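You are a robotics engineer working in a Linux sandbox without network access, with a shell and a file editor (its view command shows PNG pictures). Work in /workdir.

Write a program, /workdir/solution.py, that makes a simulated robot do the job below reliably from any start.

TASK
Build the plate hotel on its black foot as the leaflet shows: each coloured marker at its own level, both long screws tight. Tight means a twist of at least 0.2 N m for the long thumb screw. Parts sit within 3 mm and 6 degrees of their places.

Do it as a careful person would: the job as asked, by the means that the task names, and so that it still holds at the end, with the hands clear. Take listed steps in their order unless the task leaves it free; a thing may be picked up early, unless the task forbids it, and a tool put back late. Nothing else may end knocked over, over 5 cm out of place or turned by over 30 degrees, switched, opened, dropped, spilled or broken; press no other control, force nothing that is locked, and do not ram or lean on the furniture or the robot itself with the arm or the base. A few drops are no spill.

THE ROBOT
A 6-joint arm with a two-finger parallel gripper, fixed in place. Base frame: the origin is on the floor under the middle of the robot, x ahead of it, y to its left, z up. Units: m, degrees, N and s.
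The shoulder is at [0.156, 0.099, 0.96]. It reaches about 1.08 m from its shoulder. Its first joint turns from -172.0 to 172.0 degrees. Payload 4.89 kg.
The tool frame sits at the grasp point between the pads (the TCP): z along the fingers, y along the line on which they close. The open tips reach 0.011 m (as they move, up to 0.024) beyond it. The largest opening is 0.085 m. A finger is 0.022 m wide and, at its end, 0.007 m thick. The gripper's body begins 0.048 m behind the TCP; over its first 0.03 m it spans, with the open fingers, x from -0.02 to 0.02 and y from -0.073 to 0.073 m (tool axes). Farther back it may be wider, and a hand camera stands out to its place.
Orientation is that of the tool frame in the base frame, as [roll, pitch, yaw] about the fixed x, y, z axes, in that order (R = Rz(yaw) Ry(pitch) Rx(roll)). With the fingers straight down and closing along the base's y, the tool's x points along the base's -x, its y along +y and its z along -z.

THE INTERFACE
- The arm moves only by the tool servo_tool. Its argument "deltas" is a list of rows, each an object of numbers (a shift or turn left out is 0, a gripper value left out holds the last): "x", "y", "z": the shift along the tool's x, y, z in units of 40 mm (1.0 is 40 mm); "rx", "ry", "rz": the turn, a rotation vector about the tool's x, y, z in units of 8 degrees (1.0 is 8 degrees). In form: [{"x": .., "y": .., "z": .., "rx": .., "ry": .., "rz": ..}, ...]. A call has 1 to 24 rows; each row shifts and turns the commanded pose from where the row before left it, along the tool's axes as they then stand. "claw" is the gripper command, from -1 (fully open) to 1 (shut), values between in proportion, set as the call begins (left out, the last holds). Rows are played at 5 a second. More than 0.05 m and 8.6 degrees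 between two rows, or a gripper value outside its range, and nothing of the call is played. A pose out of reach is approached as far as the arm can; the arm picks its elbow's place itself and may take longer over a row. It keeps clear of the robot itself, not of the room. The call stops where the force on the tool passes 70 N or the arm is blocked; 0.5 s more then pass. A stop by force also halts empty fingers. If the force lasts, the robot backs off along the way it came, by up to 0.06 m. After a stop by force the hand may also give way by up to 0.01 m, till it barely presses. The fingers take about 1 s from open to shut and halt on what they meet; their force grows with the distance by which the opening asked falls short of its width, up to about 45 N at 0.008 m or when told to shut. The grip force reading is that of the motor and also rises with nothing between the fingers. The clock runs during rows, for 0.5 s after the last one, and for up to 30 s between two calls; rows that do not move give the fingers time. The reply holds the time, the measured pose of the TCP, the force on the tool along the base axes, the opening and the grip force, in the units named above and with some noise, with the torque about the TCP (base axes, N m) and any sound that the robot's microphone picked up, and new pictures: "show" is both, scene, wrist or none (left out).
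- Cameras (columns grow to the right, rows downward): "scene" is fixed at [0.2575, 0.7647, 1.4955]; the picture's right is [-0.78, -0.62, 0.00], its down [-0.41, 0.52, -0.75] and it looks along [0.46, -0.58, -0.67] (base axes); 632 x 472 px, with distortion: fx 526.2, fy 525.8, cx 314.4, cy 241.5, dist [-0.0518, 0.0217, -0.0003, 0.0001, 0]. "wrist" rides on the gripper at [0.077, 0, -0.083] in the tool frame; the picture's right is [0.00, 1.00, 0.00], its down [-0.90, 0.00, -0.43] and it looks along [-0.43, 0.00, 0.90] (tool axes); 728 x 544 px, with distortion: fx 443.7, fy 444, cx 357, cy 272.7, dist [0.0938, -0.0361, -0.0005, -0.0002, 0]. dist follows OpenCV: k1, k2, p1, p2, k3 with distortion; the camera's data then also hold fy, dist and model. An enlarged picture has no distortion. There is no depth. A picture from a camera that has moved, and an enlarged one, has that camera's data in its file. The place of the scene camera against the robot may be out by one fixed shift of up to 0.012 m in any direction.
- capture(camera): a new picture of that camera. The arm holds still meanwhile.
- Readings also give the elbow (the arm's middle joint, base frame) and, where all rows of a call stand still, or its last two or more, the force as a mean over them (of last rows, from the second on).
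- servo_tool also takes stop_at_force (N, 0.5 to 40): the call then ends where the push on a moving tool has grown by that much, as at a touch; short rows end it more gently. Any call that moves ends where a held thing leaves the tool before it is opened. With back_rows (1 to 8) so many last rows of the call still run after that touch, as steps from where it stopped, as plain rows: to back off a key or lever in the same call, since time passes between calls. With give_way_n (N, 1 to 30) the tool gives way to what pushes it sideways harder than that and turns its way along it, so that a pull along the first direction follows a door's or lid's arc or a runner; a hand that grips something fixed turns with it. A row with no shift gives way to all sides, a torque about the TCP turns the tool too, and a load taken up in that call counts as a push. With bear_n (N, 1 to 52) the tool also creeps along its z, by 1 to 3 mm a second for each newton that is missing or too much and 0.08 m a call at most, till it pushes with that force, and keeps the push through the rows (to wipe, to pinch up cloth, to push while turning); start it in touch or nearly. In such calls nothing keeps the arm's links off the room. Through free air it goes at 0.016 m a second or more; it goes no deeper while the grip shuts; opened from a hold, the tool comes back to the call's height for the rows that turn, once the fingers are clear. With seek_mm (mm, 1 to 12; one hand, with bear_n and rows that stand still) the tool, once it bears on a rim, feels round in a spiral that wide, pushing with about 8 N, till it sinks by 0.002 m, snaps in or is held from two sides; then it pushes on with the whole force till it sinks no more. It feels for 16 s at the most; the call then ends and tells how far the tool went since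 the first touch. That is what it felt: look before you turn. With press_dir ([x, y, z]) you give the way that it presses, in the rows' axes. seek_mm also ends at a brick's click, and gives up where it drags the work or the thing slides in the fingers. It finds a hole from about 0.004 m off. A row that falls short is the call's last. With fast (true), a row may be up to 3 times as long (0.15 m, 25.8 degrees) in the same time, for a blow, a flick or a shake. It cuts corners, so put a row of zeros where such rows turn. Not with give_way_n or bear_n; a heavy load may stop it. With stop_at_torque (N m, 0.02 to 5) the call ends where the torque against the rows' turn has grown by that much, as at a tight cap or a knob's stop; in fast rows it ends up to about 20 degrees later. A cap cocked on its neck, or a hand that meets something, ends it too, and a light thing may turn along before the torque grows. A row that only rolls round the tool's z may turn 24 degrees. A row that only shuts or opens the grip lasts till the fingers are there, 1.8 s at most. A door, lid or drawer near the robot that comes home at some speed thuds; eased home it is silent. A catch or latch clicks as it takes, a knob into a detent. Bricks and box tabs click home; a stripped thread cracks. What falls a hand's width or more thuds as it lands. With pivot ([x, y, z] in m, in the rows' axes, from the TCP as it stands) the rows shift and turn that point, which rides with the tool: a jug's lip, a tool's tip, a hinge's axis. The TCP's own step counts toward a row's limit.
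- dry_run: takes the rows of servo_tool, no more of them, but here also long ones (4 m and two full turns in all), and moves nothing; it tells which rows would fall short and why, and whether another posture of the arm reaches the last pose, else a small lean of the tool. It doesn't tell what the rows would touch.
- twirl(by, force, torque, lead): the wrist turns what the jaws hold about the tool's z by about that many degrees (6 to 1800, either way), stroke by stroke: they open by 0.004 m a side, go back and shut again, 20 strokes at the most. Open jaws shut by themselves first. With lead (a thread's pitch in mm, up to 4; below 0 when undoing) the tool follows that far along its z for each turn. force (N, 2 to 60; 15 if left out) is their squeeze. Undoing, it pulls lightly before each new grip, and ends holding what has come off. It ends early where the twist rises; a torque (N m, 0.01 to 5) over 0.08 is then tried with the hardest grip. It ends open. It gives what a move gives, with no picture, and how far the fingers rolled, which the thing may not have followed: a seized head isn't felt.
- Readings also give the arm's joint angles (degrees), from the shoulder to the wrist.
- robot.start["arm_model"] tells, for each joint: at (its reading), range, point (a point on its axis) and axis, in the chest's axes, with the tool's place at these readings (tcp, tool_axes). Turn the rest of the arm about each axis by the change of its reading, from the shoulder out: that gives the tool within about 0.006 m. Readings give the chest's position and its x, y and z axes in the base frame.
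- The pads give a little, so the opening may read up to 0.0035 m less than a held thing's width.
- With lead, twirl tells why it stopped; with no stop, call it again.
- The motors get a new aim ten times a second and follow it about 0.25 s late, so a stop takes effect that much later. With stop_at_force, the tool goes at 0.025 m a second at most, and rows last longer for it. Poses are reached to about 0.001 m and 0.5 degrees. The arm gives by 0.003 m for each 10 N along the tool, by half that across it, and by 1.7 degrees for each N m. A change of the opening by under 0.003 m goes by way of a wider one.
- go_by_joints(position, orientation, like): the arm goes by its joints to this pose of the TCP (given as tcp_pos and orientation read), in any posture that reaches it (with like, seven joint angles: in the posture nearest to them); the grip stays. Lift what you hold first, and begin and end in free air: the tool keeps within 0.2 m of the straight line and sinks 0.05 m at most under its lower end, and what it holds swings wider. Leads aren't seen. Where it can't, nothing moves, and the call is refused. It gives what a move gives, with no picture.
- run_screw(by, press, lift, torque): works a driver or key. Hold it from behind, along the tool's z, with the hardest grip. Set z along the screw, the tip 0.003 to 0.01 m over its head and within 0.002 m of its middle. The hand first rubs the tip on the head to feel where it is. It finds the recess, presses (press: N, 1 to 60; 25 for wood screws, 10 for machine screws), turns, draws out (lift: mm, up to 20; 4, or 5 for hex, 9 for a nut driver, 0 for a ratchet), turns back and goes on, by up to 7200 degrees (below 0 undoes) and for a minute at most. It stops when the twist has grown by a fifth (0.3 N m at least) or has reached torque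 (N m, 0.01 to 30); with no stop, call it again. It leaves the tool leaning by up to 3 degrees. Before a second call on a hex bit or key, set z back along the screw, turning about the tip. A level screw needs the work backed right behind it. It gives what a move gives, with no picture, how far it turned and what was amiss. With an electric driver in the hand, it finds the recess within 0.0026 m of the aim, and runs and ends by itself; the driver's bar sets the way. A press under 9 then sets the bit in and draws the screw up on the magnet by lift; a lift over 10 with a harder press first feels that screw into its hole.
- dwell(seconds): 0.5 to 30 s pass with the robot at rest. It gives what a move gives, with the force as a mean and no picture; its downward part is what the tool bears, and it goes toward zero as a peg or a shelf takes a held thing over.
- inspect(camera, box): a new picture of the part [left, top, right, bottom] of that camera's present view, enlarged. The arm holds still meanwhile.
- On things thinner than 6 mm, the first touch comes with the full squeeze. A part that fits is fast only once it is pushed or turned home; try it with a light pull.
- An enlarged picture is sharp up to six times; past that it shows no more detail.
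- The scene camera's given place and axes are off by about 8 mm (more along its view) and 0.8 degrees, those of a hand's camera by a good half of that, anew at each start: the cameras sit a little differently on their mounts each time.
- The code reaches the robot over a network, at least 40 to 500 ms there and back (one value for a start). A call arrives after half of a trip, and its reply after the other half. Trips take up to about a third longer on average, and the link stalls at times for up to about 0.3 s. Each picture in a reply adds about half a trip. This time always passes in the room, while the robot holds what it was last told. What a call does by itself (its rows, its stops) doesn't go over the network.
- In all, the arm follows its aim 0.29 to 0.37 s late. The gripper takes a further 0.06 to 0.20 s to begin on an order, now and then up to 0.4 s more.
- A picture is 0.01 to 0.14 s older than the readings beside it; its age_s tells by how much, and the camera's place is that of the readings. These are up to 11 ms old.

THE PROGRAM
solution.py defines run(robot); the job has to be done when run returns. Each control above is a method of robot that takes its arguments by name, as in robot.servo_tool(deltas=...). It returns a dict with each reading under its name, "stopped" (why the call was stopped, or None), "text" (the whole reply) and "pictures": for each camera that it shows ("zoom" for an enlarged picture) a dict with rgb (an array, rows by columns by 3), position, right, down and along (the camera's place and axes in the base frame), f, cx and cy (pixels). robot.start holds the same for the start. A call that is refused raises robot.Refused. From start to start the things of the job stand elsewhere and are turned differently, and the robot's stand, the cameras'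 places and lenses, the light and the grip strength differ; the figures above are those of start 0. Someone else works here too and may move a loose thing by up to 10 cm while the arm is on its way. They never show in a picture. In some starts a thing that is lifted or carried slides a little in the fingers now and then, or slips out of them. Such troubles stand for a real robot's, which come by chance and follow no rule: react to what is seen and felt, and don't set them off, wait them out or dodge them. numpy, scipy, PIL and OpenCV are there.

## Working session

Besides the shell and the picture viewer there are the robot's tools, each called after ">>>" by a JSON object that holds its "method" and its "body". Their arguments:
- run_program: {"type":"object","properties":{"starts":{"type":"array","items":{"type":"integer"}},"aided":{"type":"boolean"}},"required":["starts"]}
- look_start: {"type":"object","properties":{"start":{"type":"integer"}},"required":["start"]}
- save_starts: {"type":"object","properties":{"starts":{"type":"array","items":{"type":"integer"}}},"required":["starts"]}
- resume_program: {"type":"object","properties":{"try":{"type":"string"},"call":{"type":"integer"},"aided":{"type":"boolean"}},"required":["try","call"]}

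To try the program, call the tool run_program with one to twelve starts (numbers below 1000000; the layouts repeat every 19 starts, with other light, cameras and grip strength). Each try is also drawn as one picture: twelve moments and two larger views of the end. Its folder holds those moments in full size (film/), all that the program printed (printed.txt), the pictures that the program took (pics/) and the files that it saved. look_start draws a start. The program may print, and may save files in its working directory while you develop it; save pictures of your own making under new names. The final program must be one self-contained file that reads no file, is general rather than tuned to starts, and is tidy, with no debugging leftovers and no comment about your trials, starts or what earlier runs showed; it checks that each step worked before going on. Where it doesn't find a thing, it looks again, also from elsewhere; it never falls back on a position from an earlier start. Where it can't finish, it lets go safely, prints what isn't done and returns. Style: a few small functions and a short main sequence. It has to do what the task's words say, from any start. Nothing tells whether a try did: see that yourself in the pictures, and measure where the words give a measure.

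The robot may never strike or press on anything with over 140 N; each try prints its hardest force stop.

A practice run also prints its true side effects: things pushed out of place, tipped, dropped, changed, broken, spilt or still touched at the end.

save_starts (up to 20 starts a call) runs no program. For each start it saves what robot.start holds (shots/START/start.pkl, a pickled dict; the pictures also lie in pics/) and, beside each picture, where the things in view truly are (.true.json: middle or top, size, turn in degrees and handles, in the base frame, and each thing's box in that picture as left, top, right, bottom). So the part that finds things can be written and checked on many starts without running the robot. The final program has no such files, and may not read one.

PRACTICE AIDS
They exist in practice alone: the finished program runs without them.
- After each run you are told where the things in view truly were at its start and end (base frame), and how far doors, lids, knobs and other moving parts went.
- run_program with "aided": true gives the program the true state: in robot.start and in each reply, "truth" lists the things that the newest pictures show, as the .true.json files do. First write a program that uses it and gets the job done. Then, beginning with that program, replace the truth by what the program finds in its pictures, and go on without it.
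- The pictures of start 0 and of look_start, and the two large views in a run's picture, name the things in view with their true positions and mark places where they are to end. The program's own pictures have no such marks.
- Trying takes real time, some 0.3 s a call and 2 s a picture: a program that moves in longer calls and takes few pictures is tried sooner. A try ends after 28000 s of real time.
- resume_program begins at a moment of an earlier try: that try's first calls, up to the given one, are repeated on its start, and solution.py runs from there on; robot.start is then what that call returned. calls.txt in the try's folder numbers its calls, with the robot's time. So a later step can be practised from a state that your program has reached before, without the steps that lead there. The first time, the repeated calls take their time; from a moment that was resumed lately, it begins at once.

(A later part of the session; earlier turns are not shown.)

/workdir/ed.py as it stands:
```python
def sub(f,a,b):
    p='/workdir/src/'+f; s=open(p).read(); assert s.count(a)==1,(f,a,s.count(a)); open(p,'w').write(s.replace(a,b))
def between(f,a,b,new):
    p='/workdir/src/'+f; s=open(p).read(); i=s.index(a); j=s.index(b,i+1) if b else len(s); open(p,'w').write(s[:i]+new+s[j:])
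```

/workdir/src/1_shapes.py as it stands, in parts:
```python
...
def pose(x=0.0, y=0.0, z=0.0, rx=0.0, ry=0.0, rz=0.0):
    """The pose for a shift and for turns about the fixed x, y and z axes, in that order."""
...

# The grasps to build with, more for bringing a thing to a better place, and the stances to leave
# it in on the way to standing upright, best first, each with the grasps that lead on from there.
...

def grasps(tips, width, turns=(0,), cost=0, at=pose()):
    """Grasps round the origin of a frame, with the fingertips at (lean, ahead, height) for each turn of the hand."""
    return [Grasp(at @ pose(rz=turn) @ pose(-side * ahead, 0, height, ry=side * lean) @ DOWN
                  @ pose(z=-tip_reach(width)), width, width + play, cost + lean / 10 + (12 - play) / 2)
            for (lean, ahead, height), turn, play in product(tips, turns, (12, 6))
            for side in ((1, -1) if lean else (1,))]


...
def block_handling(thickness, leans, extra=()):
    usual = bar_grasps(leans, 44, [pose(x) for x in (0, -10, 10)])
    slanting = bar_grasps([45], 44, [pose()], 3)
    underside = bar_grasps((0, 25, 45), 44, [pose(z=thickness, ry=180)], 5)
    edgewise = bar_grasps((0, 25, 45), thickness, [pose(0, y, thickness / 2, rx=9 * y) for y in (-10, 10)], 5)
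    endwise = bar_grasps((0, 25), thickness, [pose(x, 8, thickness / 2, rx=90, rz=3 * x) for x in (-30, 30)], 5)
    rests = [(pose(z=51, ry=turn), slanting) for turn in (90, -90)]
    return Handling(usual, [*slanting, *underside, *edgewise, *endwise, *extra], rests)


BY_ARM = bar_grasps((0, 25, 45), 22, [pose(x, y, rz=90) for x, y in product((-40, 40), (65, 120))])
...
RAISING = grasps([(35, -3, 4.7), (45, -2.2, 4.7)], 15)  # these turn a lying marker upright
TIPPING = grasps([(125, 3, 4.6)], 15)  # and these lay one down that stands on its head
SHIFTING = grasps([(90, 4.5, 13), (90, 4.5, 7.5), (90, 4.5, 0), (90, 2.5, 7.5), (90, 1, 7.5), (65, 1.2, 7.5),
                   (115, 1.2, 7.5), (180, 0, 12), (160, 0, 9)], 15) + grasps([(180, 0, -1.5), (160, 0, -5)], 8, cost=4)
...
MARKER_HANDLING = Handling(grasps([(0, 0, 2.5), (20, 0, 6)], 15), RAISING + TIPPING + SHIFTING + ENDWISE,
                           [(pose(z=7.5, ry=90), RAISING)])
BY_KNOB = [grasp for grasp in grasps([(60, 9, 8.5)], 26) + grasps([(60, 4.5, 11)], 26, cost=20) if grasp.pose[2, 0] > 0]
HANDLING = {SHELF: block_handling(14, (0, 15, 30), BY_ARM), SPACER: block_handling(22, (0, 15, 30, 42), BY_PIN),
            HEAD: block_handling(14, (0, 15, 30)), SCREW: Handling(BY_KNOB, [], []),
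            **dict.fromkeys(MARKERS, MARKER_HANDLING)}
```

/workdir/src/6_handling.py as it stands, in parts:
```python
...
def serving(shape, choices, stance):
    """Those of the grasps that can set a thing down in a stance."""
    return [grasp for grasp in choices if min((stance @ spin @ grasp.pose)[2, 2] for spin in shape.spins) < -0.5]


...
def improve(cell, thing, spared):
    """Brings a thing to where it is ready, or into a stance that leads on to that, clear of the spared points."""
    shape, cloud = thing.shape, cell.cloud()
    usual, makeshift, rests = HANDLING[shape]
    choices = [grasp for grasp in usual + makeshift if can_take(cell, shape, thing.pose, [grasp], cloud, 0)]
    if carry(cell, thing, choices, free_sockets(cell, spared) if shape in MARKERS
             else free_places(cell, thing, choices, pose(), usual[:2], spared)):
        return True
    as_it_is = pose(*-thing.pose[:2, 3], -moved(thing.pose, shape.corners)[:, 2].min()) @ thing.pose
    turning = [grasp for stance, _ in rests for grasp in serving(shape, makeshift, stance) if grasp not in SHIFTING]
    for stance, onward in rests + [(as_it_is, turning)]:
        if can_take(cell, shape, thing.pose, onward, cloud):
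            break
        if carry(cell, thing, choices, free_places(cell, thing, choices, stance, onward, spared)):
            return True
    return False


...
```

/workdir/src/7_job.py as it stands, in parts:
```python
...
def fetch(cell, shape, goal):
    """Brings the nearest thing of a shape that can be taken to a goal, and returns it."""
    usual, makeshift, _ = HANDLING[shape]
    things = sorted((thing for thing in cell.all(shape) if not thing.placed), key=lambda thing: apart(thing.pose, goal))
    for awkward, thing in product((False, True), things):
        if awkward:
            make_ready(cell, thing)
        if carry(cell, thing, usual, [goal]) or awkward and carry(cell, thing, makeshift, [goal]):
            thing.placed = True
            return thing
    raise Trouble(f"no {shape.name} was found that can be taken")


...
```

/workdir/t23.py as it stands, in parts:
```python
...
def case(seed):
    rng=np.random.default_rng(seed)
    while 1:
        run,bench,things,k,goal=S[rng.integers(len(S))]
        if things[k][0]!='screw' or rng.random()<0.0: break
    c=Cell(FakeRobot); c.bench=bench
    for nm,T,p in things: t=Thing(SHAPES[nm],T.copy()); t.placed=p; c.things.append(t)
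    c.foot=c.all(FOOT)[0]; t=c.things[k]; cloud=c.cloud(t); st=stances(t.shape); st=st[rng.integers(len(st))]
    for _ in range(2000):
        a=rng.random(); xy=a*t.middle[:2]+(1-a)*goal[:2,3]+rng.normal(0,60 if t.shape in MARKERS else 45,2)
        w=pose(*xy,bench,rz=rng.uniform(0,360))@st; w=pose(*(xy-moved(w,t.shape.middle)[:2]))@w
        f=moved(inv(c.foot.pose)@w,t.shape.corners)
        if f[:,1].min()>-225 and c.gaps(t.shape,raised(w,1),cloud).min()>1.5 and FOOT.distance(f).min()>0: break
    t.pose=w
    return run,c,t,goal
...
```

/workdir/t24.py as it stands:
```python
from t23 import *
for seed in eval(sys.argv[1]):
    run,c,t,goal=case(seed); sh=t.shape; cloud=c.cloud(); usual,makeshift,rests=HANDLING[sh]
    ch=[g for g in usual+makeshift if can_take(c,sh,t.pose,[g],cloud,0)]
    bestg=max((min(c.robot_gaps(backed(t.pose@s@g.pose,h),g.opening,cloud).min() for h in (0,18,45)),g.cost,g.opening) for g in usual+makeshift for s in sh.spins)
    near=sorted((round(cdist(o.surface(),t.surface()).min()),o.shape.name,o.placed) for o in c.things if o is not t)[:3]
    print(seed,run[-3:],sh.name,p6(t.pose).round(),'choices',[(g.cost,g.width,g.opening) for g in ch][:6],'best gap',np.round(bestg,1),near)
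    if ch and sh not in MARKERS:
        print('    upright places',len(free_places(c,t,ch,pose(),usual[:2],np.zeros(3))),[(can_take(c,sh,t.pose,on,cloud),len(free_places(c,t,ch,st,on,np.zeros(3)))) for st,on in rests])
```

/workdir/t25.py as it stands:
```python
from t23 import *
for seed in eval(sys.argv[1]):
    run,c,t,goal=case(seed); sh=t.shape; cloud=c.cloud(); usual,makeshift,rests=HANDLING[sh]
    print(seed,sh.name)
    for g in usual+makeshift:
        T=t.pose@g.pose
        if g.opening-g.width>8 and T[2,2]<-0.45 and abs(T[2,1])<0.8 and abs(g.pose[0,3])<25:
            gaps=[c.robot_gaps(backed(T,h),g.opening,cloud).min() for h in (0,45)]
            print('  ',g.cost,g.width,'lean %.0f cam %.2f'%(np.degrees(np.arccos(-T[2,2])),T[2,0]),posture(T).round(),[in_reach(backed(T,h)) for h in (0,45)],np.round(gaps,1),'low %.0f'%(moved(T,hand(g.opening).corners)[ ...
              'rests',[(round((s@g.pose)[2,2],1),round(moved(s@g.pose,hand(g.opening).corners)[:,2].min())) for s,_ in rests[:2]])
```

```bash
cd /workdir && python3 - <<'E'
from ed import *
sub('1_shapes.py','''    rests = [(pose(z=51, ry=turn), slanting) for turn in (90, -90)]
    return Handling(usual, [*slanting, *underside, *edgewise, *endwise, *extra], rests)''','''    return Handling(usual, [*slanting, *underside, *edgewise, *endwise, *extra],
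                    [(pose(z=51, ry=turn), slanting) for turn in (90, -90)],
                    [grasp for grasp in underside + edgewise if abs(grasp.pose[0, 2]) > 0.5])''')
sub('1_shapes.py','''                           [(pose(z=7.5, ry=90), RAISING)])''','''                           [(pose(z=7.5, ry=90), RAISING)], TIPPING)''')
sub('1_shapes.py','Handling(BY_KNOB, [], [])','Handling(BY_KNOB, [], [], [])')
between('1_shapes.py','# The grasps to build with','def grasps(','''# The grasps to build with; more for bringing a thing to a better place; the stances to rest it in on the
# way to standing upright, each with the grasps that lead on from there; and those that turn it into one.
Handling = namedtuple("Handling", "usual makeshift rests turning")


''')
sub('6_handling.py','''    turning = [grasp for stance, _ in rests for grasp in serving(shape, makeshift, stance) if grasp not in SHIFTING]
''','')
sub('6_handling.py','usual, makeshift, rests = HANDLING','usual, makeshift, rests, turning = HANDLING')
sub('7_job.py','usual, makeshift, _ = HANDLING[shape]','usual, makeshift = HANDLING[shape][:2]')
E
sed -i 's/usual,makeshift,rests=HANDLING/usual,makeshift,rests,turning=HANDLING/' t24.py t25.py
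export OMP_NUM_THREADS=1 OPENBLAS_NUM_THREADS=1; (python3 t23.py '[4,29,36,41,42,43,48,70,71]' v > o1.txt 2>&1 & python3 t23.py '[74,79,84,94,102,128,130,145,173]' v > o2.txt 2>&1; wait); cat o1.txt o2.txt | grep . | cut -c1-150
```

```text
4 243 purple marker goal z 174 [ -34.  -86.   15.  180.    0. -136.] moves 3 ok  28s
    move purple marker [ 684.4 -116.   753.9] tilt 180 -> [680.  -30.  753.9] tilt 180 lean 160 w 8 20 crowd 4.7 1.2s
    move purple marker [680.  -30.  753.9] tilt 180 -> [710.    0.  746.4] tilt 90 lean 125 w 15 27 crowd 1.7 1.1s
    move purple marker [710.    0.  746.4] tilt 90 -> [ 648.2 -150.   754.9] tilt 0 lean 45 w 15 27 crowd 1.7 1.6s
29 212 shelf goal z 160 [-193.   13.   51.  137.  -90.    0.] moves 2 ok  5s
    move shelf [783.  143.3 790.7] tilt 90 -> [770.1 160.  790.7] tilt 90 lean 90 w 14 26 crowd 5.9 0.4s
    move shelf [770.1 160.  790.7] tilt 90 -> [740.1 160.  739.7] tilt 0 lean 30 w 44 56 crowd 2.8 0.6s
36 238 yellow marker goal z 66 [-23. -85.   7.  24.  90.   0.] moves 1 FAILED  6s
    move purple marker [498.4  16.  754.8] tilt 0 -> [ 498.5 -116.   754.8] tilt 0 lean 20 w 15 27 crowd 5.6 2.4s
41 242 blue marker goal z 138 [ -46. -156.   15.  180.    0. -144.] moves 3 ok  24s
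    move blue marker [463.8  46.2 754.3] tilt 180 -> [530.3 120.3 754.3] tilt 180 lean 160 w 15 27 crowd 6.4 1.3s
    move blue marker [530.3 120.3 754.3] tilt 180 -> [530.3 180.3 746.8] tilt 90 lean 125 w 15 27 crowd 1.7 1.6s
    move blue marker [530.3 180.3 746.8] tilt 90 -> [498.5  66.3 755.3] tilt 0 lean 35 w 15 27 crowd 1.6 2.5s
42 229 spacer goal z 138 [ 334.  150.   55. -180.   71.  -44.] moves 3 ok  8s
    move spacer [ 970.7 -333.7  794.3] tilt 109 -> [ 940.4 -329.8  794.3] tilt 109 lean 155 w 44 56 crowd 4.5 0.3s
    move spacer [ 940.4 -329.8  794.3] tilt 109 -> [ 940.5 -389.8  789.9] tilt 90 lean 90 w 22 34 crowd 7.7 0.6s
    move spacer [ 940.5 -389.8  789.9] tilt 90 -> [ 850.4 -329.9  738.9] tilt 0 lean 42 w 44 56 crowd 5.6 0.9s
43 239 blue marker goal z 138 [ 17. -74.   7.  59.  90.   0.] moves 0 FAILED  3s
48 230 green marker goal z 102 [ 20. -68.   8. -97.  90.   0.] moves 2 ok  12s
    move green marker [652.4 -69.9 747.6] tilt 90 -> [ 690.1 -200.1  747.6] tilt 90 lean 115 w 15 27 crowd 1.9 0.8s
    move green marker [ 690.1 -200.1  747.6] tilt 90 -> [ 606.2 -117.5  755.8] tilt 0 lean 45 w 15 27 crowd 1.7 2.3s
70 242 yellow marker goal z 66 [-10. -44.   7.   3.  90.   0.] moves 0 FAILED  2s
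71 209 red marker goal z 30 [  26.  -89.    7. -163.   90.    0.] moves 0 FAILED  5s
74 231 purple marker goal z 174 [-45. -79.  15. 180.  -0.  95.] moves 3 ok  33s
    move purple marker [691.   -5.  755.1] tilt 180 -> [680.   70.  755.1] tilt 180 lean 160 w 15 27 crowd 4.3 1.3s
    move purple marker [680.   70.  755.1] tilt 180 -> [679.9 100.  747.6] tilt 90 lean 125 w 15 27 crowd 1.8 1.1s
    move purple marker [679.9 100.  747.6] tilt 90 -> [648.  16. 756.] tilt 0 lean 35 w 15 27 crowd 1.6 3.9s
79 230 shelf goal z 16 [79. 22. 51.  1. 90.  0.] moves 3 ok makeshift 26s
    move spacer [ 851.3 -195.1  740.1] tilt 0 -> [ 870.1 -229.9  740.1] tilt 0 lean 30 w 8 20 crowd 4.9 1.3s
    move spacer [ 870.1 -229.9  740.1] tilt 0 -> [ 870.2 -259.9  740.1] tilt 0 lean 0 w 44 56 crowd 5.2 0.7s
    move red marker [ 654.7 -155.3  747.6] tilt 90 -> [ 606.2 -117.5  755.8] tilt 0 lean 65 w 15 27 crowd 1.8 0.7s
    build shelf cost 3.0 w 44 56 crowd 3.2
84 242 green marker goal z 102 [ 23. -85.   7. -32.  90.   0.] moves 0 FAILED  3s
94 228 head block goal z 174 [ 282.   93.   22.   90.    0. -151.] moves 3 ok  5s
    move head block [ 863.  -232.   761.5] tilt 90 -> [ 890.1 -219.9  761.5] tilt 90 lean 90 w 14 26 crowd 6.8 0.3s
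    move head block [ 890.1 -219.9  761.5] tilt 90 -> [ 800.1 -220.   790.5] tilt 90 lean 90 w 14 26 crowd 7.4 0.4s
    move head block [ 800.1 -220.   790.5] tilt 90 -> [ 800.1 -190.   739.5] tilt 0 lean 30 w 44 56 crowd 2.7 0.3s
102 197 green marker goal z 102 [-76. -54.   7. -88.  90.   0.] moves 2 ok  13s
    move green marker [616.1  25.5 746.8] tilt 90 -> [640.  100.  746.8] tilt 90 lean 90 w 25 37 crowd 6.0 1.3s
    move green marker [640.  100.  746.8] tilt 90 -> [ 548.4 -116.   755.3] tilt 0 lean 35 w 15 27 crowd 1.6 1.2s
128 243 spacer goal z 102 [-167.   50.   37. -158.   -0.  119.] moves 3 ok  10s
    move spacer [820.   17.3 776. ] tilt 158 -> [799.9  60.  776. ] tilt 158 lean 180 w 44 56 crowd 5.3 0.5s
    move spacer [799.9  60.  776. ] tilt 158 -> [739.9  60.  789.9] tilt 90 lean 155 w 44 56 crowd 4.5 0.3s
    move spacer [739.9  60.  789.9] tilt 90 -> [739.9  90.  738.9] tilt 0 lean 45 w 44 56 crowd 9.9 0.7s
130 243 purple marker goal z 174 [-49. -84.   7.  -1.  90.   0.] moves 0 FAILED  3s
145 241 green marker goal z 102 [ 20. -48.   7. 172.  90.   0.] moves 2 ok  16s
    move green marker [772.1 -70.5 746.2] tilt 90 -> [ 760.2 -170.1  746.2] tilt 90 lean 90 w 25 37 crowd 4.0 3.8s
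    move green marker [ 760.2 -170.1  746.2] tilt 90 -> [698.4 -50.  754.9] tilt 0 lean 45 w 15 27 crowd 1.8 4.1s
173 245 purple marker goal z 174 [ 92. -37.   8. 148.  90.   0.] moves 2 ok  16s
    move purple marker [633.3 -92.1 747.5] tilt 90 -> [ 610.1 -120.   747.5] tilt 90 lean 90 w 25 37 crowd 3.2 2.6s
    move purple marker [ 610.1 -120.   747.5] tilt 90 -> [548.1  -0.  755.9] tilt 0 lean 45 w 15 27 crowd 1.8 4.8s
```

```bash
cd /workdir && sed -i "s/if things\[k\]\[0\]!='screw' or rng.random()<0.0: break/if (things[k][0]=='screw')==(seed>=1000): break/" t23.py && export OMP_NUM_THREADS=1 OPENBLAS_NUM_THREADS=1; (timeout 570 python3 t23.py 'range(200,330)' > o1.txt 2>&1 &  timeout 570 python3 t23.py '[*range(1000,1050),*range(400,500)]' > o2.txt 2>&1; wait); cat o1.txt o2.txt | awk '{k=($3=="shelf"||$3=="spacer"||$3=="head"||$3=="screw")?$3:"marker"; n[k]++; if($0~/FAILED/)f[k]++} END{for(k in n)print k,n[k],f[k]}'; cat o1.txt o2.txt | grep -E "FAILED|Trace|Error|moves [4-9]"
```

```text
spacer 35 
shelf 41 
marker 33 3
screw 50 32
head 4 
220 245 shelf goal z 16 [-72. -43.  51.  89.  90.   0.] moves 5 ok makeshift 50s
237 239 red marker goal z 30 [ -26. -154.    7.  164.   90.    0.] moves 1 FAILED  7s
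1004 245 screw goal z 194 [-230.  157.   12.  180.   87. -133.] moves 0 FAILED  0s
1005 212 screw goal z 194 [-574.  261.   12. -180.   87.  -47.] moves 0 FAILED  0s
1006 197 screw goal z 194 [-270.  164.   12. -180.   87.  -75.] moves 0 FAILED  0s
1007 241 screw goal z 194 [-318.  121.   12. -180.   87.  -27.] moves 0 FAILED  0s
1009 213 screw goal z 194 [-173.  180.   12.  180.   87. -144.] moves 0 FAILED  0s
1010 245 screw goal z 194 [ -17.  152.   12.  180.   87. -130.] moves 0 FAILED  0s
1012 197 screw goal z 194 [ -62. -114.   12.  180.   87.   91.] moves 0 FAILED  0s
1013 239 screw goal z 194 [  39.   95.   12.  180.   87. -114.] moves 0 FAILED  0s
1014 230 screw goal z 194 [-316.  129.   12.  180.   87.  -32.] moves 0 FAILED  0s
1017 238 screw goal z 194 [-22.  50.  12. 180.  87. 153.] moves 0 FAILED  0s
1018 227 screw goal z 194 [-451.  193.   12. -180.   87.  -33.] moves 0 FAILED  0s
1019 242 screw goal z 194 [-62.   5.  12. 180.  87.  97.] moves 0 FAILED  0s
1021 240 screw goal z 194 [-210.  135.   12.  180.   87. -142.] moves 0 FAILED  0s
1024 213 screw goal z 194 [-260.  108.   12. -180.   87.  -73.] moves 0 FAILED  0s
1026 209 screw goal z 194 [-341.   66.   12.  180.   87.  139.] moves 0 FAILED  0s
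1028 245 screw goal z 194 [-279.  167.   12.  180.   87.  143.] moves 0 FAILED  0s
1029 245 screw goal z 194 [-352.  165.   12. -180.   87.  -58.] moves 0 FAILED  0s
1030 240 screw goal z 194 [-53.  -1.  12. 180.  87. 127.] moves 0 FAILED  0s
1031 242 screw goal z 194 [-209.  109.   12.  180.   87.  128.] moves 0 FAILED  0s
1032 209 screw goal z 194 [-151.  140.   12.  180.   87. -152.] moves 0 FAILED  0s
1033 239 screw goal z 194 [-160.  162.   12. -180.   87.  -72.] moves 0 FAILED  0s
1035 225 screw goal z 194 [-237.  130.   12. -180.   87.  -75.] moves 0 FAILED  0s
1036 239 screw goal z 194 [-168.  113.   12.  180.   87. -104.] moves 0 FAILED  0s
1038 213 screw goal z 194 [-102.  103.   12.  180.   87. -112.] moves 0 FAILED  0s
1039 229 screw goal z 194 [-289.  152.   12. -180.   87.  -79.] moves 0 FAILED  0s
1040 242 screw goal z 194 [-431.  135.   12. -180.   87.  -14.] moves 0 FAILED  0s
1042 240 screw goal z 194 [-231.  144.   12.  180.   87. -163.] moves 0 FAILED  0s
1044 209 screw goal z 194 [-266.   98.   12.  180.   87.  172.] moves 0 FAILED  0s
1045 237 screw goal z 194 [-260.  102.   12.  180.   87.  157.] moves 0 FAILED  0s
1046 238 screw goal z 194 [-449.  268.   12. -180.   87.  -55.] moves 0 FAILED  0s
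1048 212 screw goal z 194 [-276.  177.   12.  180.   87. -154.] moves 0 FAILED  0s
1049 213 screw goal z 194 [-126.   57.   12.  180.   87.  161.] moves 0 FAILED  0s
451 225 yellow marker goal z 66 [-55. -50.   7.  75.  90.   0.] moves 1 FAILED  9s
455 243 purple marker goal z 174 [-16. -46.   7. 103.  90.   0.] moves 0 FAILED  3s
```

```bash
cd /workdir; ls; wc -l src/*.py; cat build.sh
```

```text
ba.py
ba2.py
body.py
build.sh
cases.pkl
dev.py
devtail.py
drop.py
ed.py
exp.py
exp_seek.py
far.pkl
g1.py
g2.py
g3.py
geo.py
lib.py
mont.py
o1.txt
o2.txt
pics
post.py
post_drop.py
post_res.py
pr.sh
runs
s1.pkl
s2.pkl
shots
solution.py
src
src_v2
src_v3
src_v4
start0
t1.py
t10.py
t11.py
t12.py
t13.py
t14.py
t15.py
t16.py
t17.py
t18.py
t19.py
t2.py
t20.py
t21.py
t22.py
t23.py
t24.py
t25.py
t3.py
t4.py
t5.py
t6.py
t7.py
t8.py
t9.py
v
  238 src/1_shapes.py
  113 src/2_arm.py
  208 src/3_vision.py
  100 src/4_cell.py
  316 src/5_finding.py
  256 src/6_handling.py
  200 src/7_job.py
 1431 total
#!/bin/bash
cd /workdir; cat src/[0-9]_*.py $1 devtail.py $2 > solution.py; python3 -c "import ast;ast.parse(open('/workdir/solution.py').read())"
```

```bash
cd /workdir; cat src/1_shapes.py src/2_arm.py
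```

```text
"""Builds the plate hotel, guided by the hand camera.

Lengths are in mm and angles in degrees. A pose is a 4x4 matrix. The frame of a stacked part
lies under the middle of its back bar, with x along the bar and y along the shelf arms.
"""
import re
from collections import namedtuple
from contextlib import suppress
from functools import lru_cache
from itertools import islice, product

import cv2
import numpy as np
from numpy.linalg import inv, norm
from scipy.ndimage import map_coordinates
from scipy.spatial import ConvexHull
from scipy.spatial.distance import cdist
from scipy.spatial.transform import Rotation

LEVEL_COLOURS = ("red", "yellow", "green", "blue", "purple")  # the leaflet's order, bottom to top
HUES = dict(red=33, yellow=78, green=167, teal=222, blue=249, purple=292)
BENCH_HEIGHT = 740  # nominal; measured anew on the foot


class Trouble(Exception):
    """A step did not work, and may be tried again."""


class Defeat(Exception):
    """The job cannot be finished."""


# ---------------------------------------------------------------- poses

def pose(x=0.0, y=0.0, z=0.0, rx=0.0, ry=0.0, rz=0.0):
    """The pose for a shift and for turns about the fixed x, y and z axes, in that order."""
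    matrix = np.eye(4)
    if rx or ry or rz:
        matrix[:3, :3] = Rotation.from_euler("xyz", [rx, ry, rz], degrees=True).as_matrix()
    matrix[:3, 3] = x, y, z
    return matrix


def nudge(step):
    """The pose for a shift and a rotation vector."""
    matrix = np.eye(4)
    matrix[:3, :3] = cv2.Rodrigues(np.radians(step[3:]))[0]
    matrix[:3, 3] = step[:3]
    return matrix


def offset(start, end):
    """The shift and rotation vector that lead from one pose to another, in the axes of the first."""
    step = inv(start) @ end
    return np.r_[step[:3, 3], Rotation.from_matrix(step[:3, :3]).as_rotvec(degrees=True)]


def moved(matrix, points):
    return np.asarray(points) @ matrix[:3, :3].T + matrix[:3, 3]


def raised(matrix, height):
    return pose(z=height) @ matrix


def backed(tool, distance):
    return tool @ pose(z=-distance)


def apart(a, b):
    return norm(a[:3, 3] - b[:3, 3])


def heading(matrix):
    return np.degrees(np.arctan2(matrix[1, 0], matrix[0, 0]))


DOWN = pose(ry=180)


# ---------------------------------------------------------------- shapes

def box(x0, x1, y0, y1, z0, z1):
    return np.array(list(product((x0, x1), (y0, y1), (z0, z1))), float)


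def ring(x, y, z, radius, count=16):
    angle = np.arange(count) * 2 * np.pi / count
    return np.c_[x + radius * np.cos(angle), y + radius * np.sin(angle), np.full(count, z)]


def rod(x, y, *profile):
    """A round body from (height, radius) pairs."""
    return np.vstack([ring(x, y, z, radius) for z, radius in profile])


def pair(corners, axis=0):
    """A body and its mirror image."""
    return [corners, corners * np.where(np.arange(3) == axis, -1, 1)]


# What sets a thing off from its surroundings, the bodies that make up its outline,
# and round marks on it with less and with more of that tone.
Look = namedtuple("Look", "tone bodies spots pits", defaults=((), ()))


class Shape:
    """A union of convex bodies, with its look when upright, tumbled and upside down."""

    def __init__(self, name, bodies, look=None, tumbled=None, inverted=None, spins=(0,)):
        self.name, self.bodies, self.corners = name, bodies, np.vstack(bodies)
        self.planes = [np.unique(ConvexHull(body).equations.round(4), axis=0) for body in bodies]
        self.middle = (self.corners.min(0) + self.corners.max(0)) / 2
        self.look = look or Look(None, bodies)
        self.tumbled = tumbled or self.look
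        self.inverted = inverted or self.tumbled
        self.spins = [pose(rz=spin) for spin in spins]  # turns that leave it as it is

    def look_in(self, where):
        return self.look if where[2, 2] > 0.8 else self.tumbled if where[2, 2] > -0.8 else self.inverted

    def distance(self, points):
        return np.min([(points @ p[:, :3].T + p[:, 3]).max(1) for p in self.planes], 0)

    @lru_cache(None)
    def surface(self):
        points = [self.corners]
        for body, planes in zip(self.bodies, self.planes):
            axes = [np.linspace(a, b, int((b - a) / 5) + 2) for a, b in zip(body.min(0), body.max(0))]
            grid = np.stack(np.meshgrid(*axes), -1).reshape(-1, 3)
            depth = (grid @ planes[:, :3].T + planes[:, 3]).max(1)
            points.append(grid[(depth < 0.05) & (depth > -3)])
        return np.vstack(points)


def tip_reach(opening):
    """How far the fingertips stand beyond the TCP."""
    return np.sqrt(57.5 ** 2 - (opening / 2 - 5.7) ** 2) - 33.3


@lru_cache(None)
def hand(opening):
    """The gripper and its camera in the tool frame; the first six bodies are the fingers."""
    side, tip = opening / 2, tip_reach(opening)
    pad = box(-11, 11, side, side + 7.5, tip - 38, tip)
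    link = np.vstack([box(-7, 7, side + 7, side + 12, tip - 6, tip - 5),
                      box(-8, 8, side + 7, side + 19, tip - 42, tip - 41)])
    knuckle = np.vstack([box(-17, 17, side + 1, side + 31, tip - 42, tip - 40), box(-21, 21, 12, 70, -62, -55)])
    return Shape("hand", pair(pad, 1) + pair(link, 1) + pair(knuckle, 1) + [
        box(-40, 40, -66, 66, -95, -50), rod(0, 0, (-80, 50), (-200, 50)),
        box(-64, -30, -30, 30, -134, -80), box(40, 116, -24, 24, -125, -73)])


SPINS = range(0, 360, 15)
PINS = pair(rod(41, -9, (0, 4), (17, 4), (21, 2)))
FOOT_BODY = [box(-74.6, 74.6, -33.8, 127.4, 0, 5), box(-51, 51, -22, 22, 5, 16), *pair(box(29, 51, 22, 118, 5, 16))]
FOOT = Shape("foot", FOOT_BODY + [pin + (0, 0, 16) for pin in PINS],
             Look("dark", FOOT_BODY, pair(ring(64, -17, 6.5, 4.4)) + pair(ring(64, 113, 6.5, 4.4)),
                  pair(ring(27, 7, 16, 4.2))))
SHELF_BODY = [box(-51, 51, -22, 22, 0, 14), box(-48, -24, -48, -22, 0, 14), *pair(box(29, 51, 22, 52, 0, 14)),
              *pair(box(29, 51, 52, 157, 8, 14)), *pair(box(46, 51, 46, 157, 14, 18))]
HOLES = [*pair(ring(27, 7, 0, 4.3)), *pair(ring(41, -9, 0, 4.5)), ring(-36, -37, 0, 4.5)]  # for screws, pins and marker
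SHELF = Shape("shelf", SHELF_BODY,
              Look("white", [body[1::2] for body in SHELF_BODY], [hole + (0, 0, 14) for hole in HOLES]),
              Look("cream", SHELF_BODY), Look("white", [body[::2] for body in SHELF_BODY[:6]], HOLES))
TAB = pose(-36, -37, 14)  # a marker's place on its shelf
SPACER_BODY = [box(-51, 51, -22, 22, 0, 22), *pair(box(29, 51, 22, 44, 18, 22))]
SPACER = Shape("spacer", SPACER_BODY + [pin + (0, 0, 22) for pin in PINS],
               Look("dark", SPACER_BODY, (), pair(ring(27, 7, 22, 4.2))), Look("dark", SPACER_BODY))
HEAD_BODY = [box(-51, 51, -22, 22, 0, 14)]
HEAD_HOLES = pair(ring(27, 7, 14, 4.2))
HEAD = Shape("head block", HEAD_BODY, Look("teal", HEAD_BODY, HEAD_HOLES),
             Look("teal", HEAD_BODY, HEAD_HOLES + HOLES[:4]))
MARKER_BODY = [rod(0, 0, (0, 7.5), (14, 7.5), (15, 6.6)), rod(0, 0, (-10, 2.8), (-8.5, 4), (0, 4))]
MARKERS = [Shape(f"{colour} marker", MARKER_BODY, Look(colour, MARKER_BODY), spins=SPINS) for colour in LEVEL_COLOURS]
KNOB = rod(0, 0, (6, 12.3), (7, 13), (20, 13), (21, 12.3))
SCREW_BODY = [KNOB, rod(0, 0, (0, 7.5), (6, 7.5)), rod(0, 0, (-180, 2.5), (0, 2.5))]
SCREW = Shape("screw", SCREW_BODY, Look("dark", [KNOB]), Look("dark", SCREW_BODY), spins=SPINS)
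TIP_BODY = [rod(0, 0, (-180, 2), (-179, 2.5), (-130, 2.5))]
TIP = Shape("screw tip", TIP_BODY, Look("dark", TIP_BODY))
RACK_BODY = [box(-86, 86, -20, 20, 0, 16), box(-87, 87, -23, 23, 0, 4)]
RACK = Shape("rack", RACK_BODY, Look("dark", RACK_BODY, (), [ring(x, 0, 16, 4.5) for x in range(-66, 67, 33)]))
SLOTS = [pose(x, 0, 185) for x in (-30, 30)]  # the screws' places in their stand, which is known by their knobs
STAND = Shape("screw stand", [box(-50, 50, -20, 20, 0, 50), box(-51, 51, -23, 23, 0, 4)],
              Look("dark", [moved(slot, KNOB) for slot in SLOTS]))
LEAFLET_BODY = [np.vstack([box(-211, 211, 0, 4, 0, 1), box(-211, 211, 100, 104, 278, 280)])]
LEAFLET = Shape("leaflet", LEAFLET_BODY, Look("cream", LEAFLET_BODY))
WORK_AREA = box(-640, 700, -215, 330, 0, 0)  # in the foot's frame


# ---------------------------------------------------------------- ways to take things

Grasp = namedtuple("Grasp", "pose width opening cost")

# The grasps to build with; more for bringing a thing to a better place; the stances to rest it in on the
# way to standing upright, each with the grasps that lead on from there; and those that turn it into one.
Handling = namedtuple("Handling", "usual makeshift rests turning")


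def grasps(tips, width, turns=(0,), cost=0, at=pose()):
    """Grasps round the origin of a frame, with the fingertips at (lean, ahead, height) for each turn of the hand."""
    return [Grasp(at @ pose(rz=turn) @ pose(-side * ahead, 0, height, ry=side * lean) @ DOWN
                  @ pose(z=-tip_reach(width)), width, width + play, cost + lean / 10 + (12 - play) / 2)
            for (lean, ahead, height), turn, play in product(tips, turns, (12, 6))
            for side in ((1, -1) if lean else (1,))]


def bar_grasps(leans, width, frames, cost=0):
    """Grasps that reach nearly down to the level of a frame."""
    tips = [(lean, 0, 2 + 11 * np.sin(np.radians(lean))) for lean in leans]
    return [grasp for at in frames for grasp in grasps(tips, width, (0, 180), cost + abs(at[0, 3]) / 5, at)]


def block_handling(thickness, leans, extra=()):
    usual = bar_grasps(leans, 44, [pose(x) for x in (0, -10, 10)])
    slanting = bar_grasps([45], 44, [pose()], 3)
    underside = bar_grasps((0, 25, 45), 44, [pose(z=thickness, ry=180)], 5)
    edgewise = bar_grasps((0, 25, 45), thickness, [pose(0, y, thickness / 2, rx=9 * y) for y in (-10, 10)], 5)
    endwise = bar_grasps((0, 25), thickness, [pose(x, 8, thickness / 2, rx=90, rz=3 * x) for x in (-30, 30)], 5)
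    return Handling(usual, [*slanting, *underside, *edgewise, *endwise, *extra],
                    [(pose(z=51, ry=turn), slanting) for turn in (90, -90)],
                    [grasp for grasp in underside + edgewise if abs(grasp.pose[0, 2]) > 0.5])


BY_ARM = bar_grasps((0, 25, 45), 22, [pose(x, y, rz=90) for x, y in product((-40, 40), (65, 120))])
BY_PIN = [grasp for x in (-41, 41)
          for grasp in grasps([(0, 0, 24), (30, 5, 29.5), (45, 5, 32)], 8, range(0, 360, 30), 5, pose(x, -9))]
RAISING = grasps([(35, -3, 4.7), (45, -2.2, 4.7)], 15)  # these turn a lying marker upright
TIPPING = grasps([(125, 3, 4.6)], 15)  # and these lay one down that stands on its head
SHIFTING = grasps([(90, 4.5, 13), (90, 4.5, 7.5), (90, 4.5, 0), (90, 2.5, 7.5), (90, 1, 7.5), (65, 1.2, 7.5),
                   (115, 1.2, 7.5), (180, 0, 12), (160, 0, 9)], 15) + grasps([(180, 0, -1.5), (160, 0, -5)], 8, cost=4)
ENDWISE = [grasp._replace(pose=grasp.pose @ pose(rz=90)) for grasp in grasps([(90, 4, 2.5), (90, 1, 2.5)], 25, cost=4)]
MARKER_HANDLING = Handling(grasps([(0, 0, 2.5), (20, 0, 6)], 15), RAISING + TIPPING + SHIFTING + ENDWISE,
                           [(pose(z=7.5, ry=90), RAISING)], TIPPING)
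BY_KNOB = [grasp for grasp in grasps([(60, 9, 8.5)], 26) + grasps([(60, 4.5, 11)], 26, cost=20) if grasp.pose[2, 0] > 0]
HANDLING = {SHELF: block_handling(14, (0, 15, 30), BY_ARM), SPACER: block_handling(22, (0, 15, 30, 42), BY_PIN),
            HEAD: block_handling(14, (0, 15, 30)), SCREW: Handling(BY_KNOB, [], [], []),
            **dict.fromkeys(MARKERS, MARKER_HANDLING)}
# ---------------------------------------------------------------- the arm

SHOULDER = np.array([60.0, 0.0, 960.0])
STRETCH = 806  # from the shoulder to the fourth joint, with the elbow still a little bent


def posture(tool):
    """The arm for a tool pose: its turn, the reach and height of the fourth joint, and the three wrist angles."""
    wrist = tool[:3, 3] - 242 * tool[:3, 2] - SHOULDER
    turn = np.degrees(np.arctan2(wrist[1], wrist[0]) - np.arcsin(134 / max(norm(wrist[:2]), 134)))
    back = pose(rz=-turn)
    axes = back @ tool @ DOWN
    angles = np.degrees(np.arctan2([axes[0, 2], -axes[1, 2], axes[1, 0]], [axes[2, 2], norm(axes[1, :2]), axes[1, 1]]))
    joint = moved(back, wrist) - moved(pose(ry=angles[0]), (100, 0, 0))
    return np.r_[turn, joint[0], joint[2], angles]


def tool_pose(turn, reach, height, pitch, swing, roll):
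    return (pose(*SHOULDER, rz=turn) @ pose(reach, 134, height, ry=pitch) @ pose(100, rx=swing)
            @ pose(z=-242, rz=roll) @ DOWN)


def in_reach(tool):
    _, reach, height, pitch, swing, roll = posture(tool)
    return (reach > 180 and np.hypot(reach, height) <= STRETCH + 0.1
            and -80 < pitch < 55 and abs(swing) < 66 and abs(roll) < 168)


def link_balls(tool):
    """Centres of balls of radius 65 that cover the wrist and the forearm."""
    turn, reach, height, pitch, swing, _ = posture(tool)
    base = pose(*SHOULDER, rz=turn)
    wrist = base @ pose(reach, 0, height, ry=pitch)
    length = np.hypot(reach, height)
    rise = np.arctan2(height, reach) + np.arccos(min((length ** 2 + 425 ** 2 - 392 ** 2) / (850 * length), 1))
    forearm = np.linspace((reach, 0, height), (425 * np.cos(rise), 0, 425 * np.sin(rise)), 7)
    return np.vstack([moved(base, forearm), moved(wrist, [(0, -15, 0), (0, 65, 0), (-15, 134, 0), (50, 134, 0)]),
                      moved(tool, [(0, 0, -200), (0, 0, -260)])])


def effort(start, end):
    """About how many seconds the arm takes from one tool pose to another."""
    return np.max(np.abs(posture(end) - posture(start)) / (16, 220, 220, 40, 40, 40))


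def lifted(tool, height):
    """The posture with the tool at least that high, drawn in as far as the arm's length asks."""
    turn, reach, level, *angles = posture(tool)
    level = min(level + max(height - tool[2, 3], 0), STRETCH - 30)
    return np.r_[turn, min(reach, np.sqrt(STRETCH ** 2 - level ** 2)), level, angles]


def eased(path):
    """The path with its last stretch in ever shorter rows."""
    before = path[max(len(path) - 2, 0)]
    return path[:-1] + [before @ nudge(share * offset(before, path[-1])) for share in (0.55, 0.85, 1)]


def sweep(start, end):
    """Tool poses along an even change of posture, a row apart."""
    count = int(np.ceil(np.max(np.abs(end - start) / (2.6, 40, 40, 6, 6, 7)) - 0.001))
    return [tool_pose(*between) for between in np.linspace(start, end, count + 1)[1:]]


class Arm:
    """The robot's controls in poses and millimetres."""

    def __init__(self, robot):
        self.robot = robot
        self.read(robot.start)
        self.aim = self.at

    def read(self, reply):
        self.at = pose(*1000 * np.array(reply["tcp_pos"]), *reply["orientation"])
        self.opening = 1000 * reply["opening"]
        return reply

    def follow(self, path, pace=48.0, opening=None, **options):
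        """Goes straight from pose to pose, at most pace mm a row. False if the move was stopped."""
        rows = []
        if opening is not None:
            options["claw"] = float(np.clip(1 - opening / 42.5, -1, 1))
        for goal in path:
            whole = offset(self.aim, goal)
            count = int(max(norm(whole[:3]) / pace, norm(whole[3:]) / min(pace / 3, 8.4))) + 1
            stops = [self.aim @ nudge(whole * k / count) for k in range(count + 1)]
            rows += [offset(a, b) / (40, 40, 40, 8, 8, 8) for a, b in zip(stops, stops[1:])]
            self.aim = goal
        for first in range(0, len(rows), 24):
            deltas = [dict(zip(("x", "y", "z", "rx", "ry", "rz"), row.tolist())) for row in rows[first:first + 24]]
            if self.read(self.robot.servo_tool(deltas=deltas, **options))["stopped"]:
                self.aim = self.at
                return False
        return True

    def settle(self, goal):
        """Creeps to a pose until the readings agree with it."""
        for _ in range(3):
            if not self.follow([goal], 5) or apart(self.at, goal) < 0.5:
                break
            self.aim = self.at
        if apart(self.at, goal) > 3:
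            raise Trouble("the arm fell short of its aim")

    def feel(self):
        """Presses lightly down and feels round for a hole."""
        self.read(self.robot.servo_tool(deltas=[{}], bear_n=8, seek_mm=5, press_dir=(-self.at[2, :3]).tolist()))
        self.aim = self.at

    def grip(self, opening):
        self.follow([self.aim], opening=opening)
```

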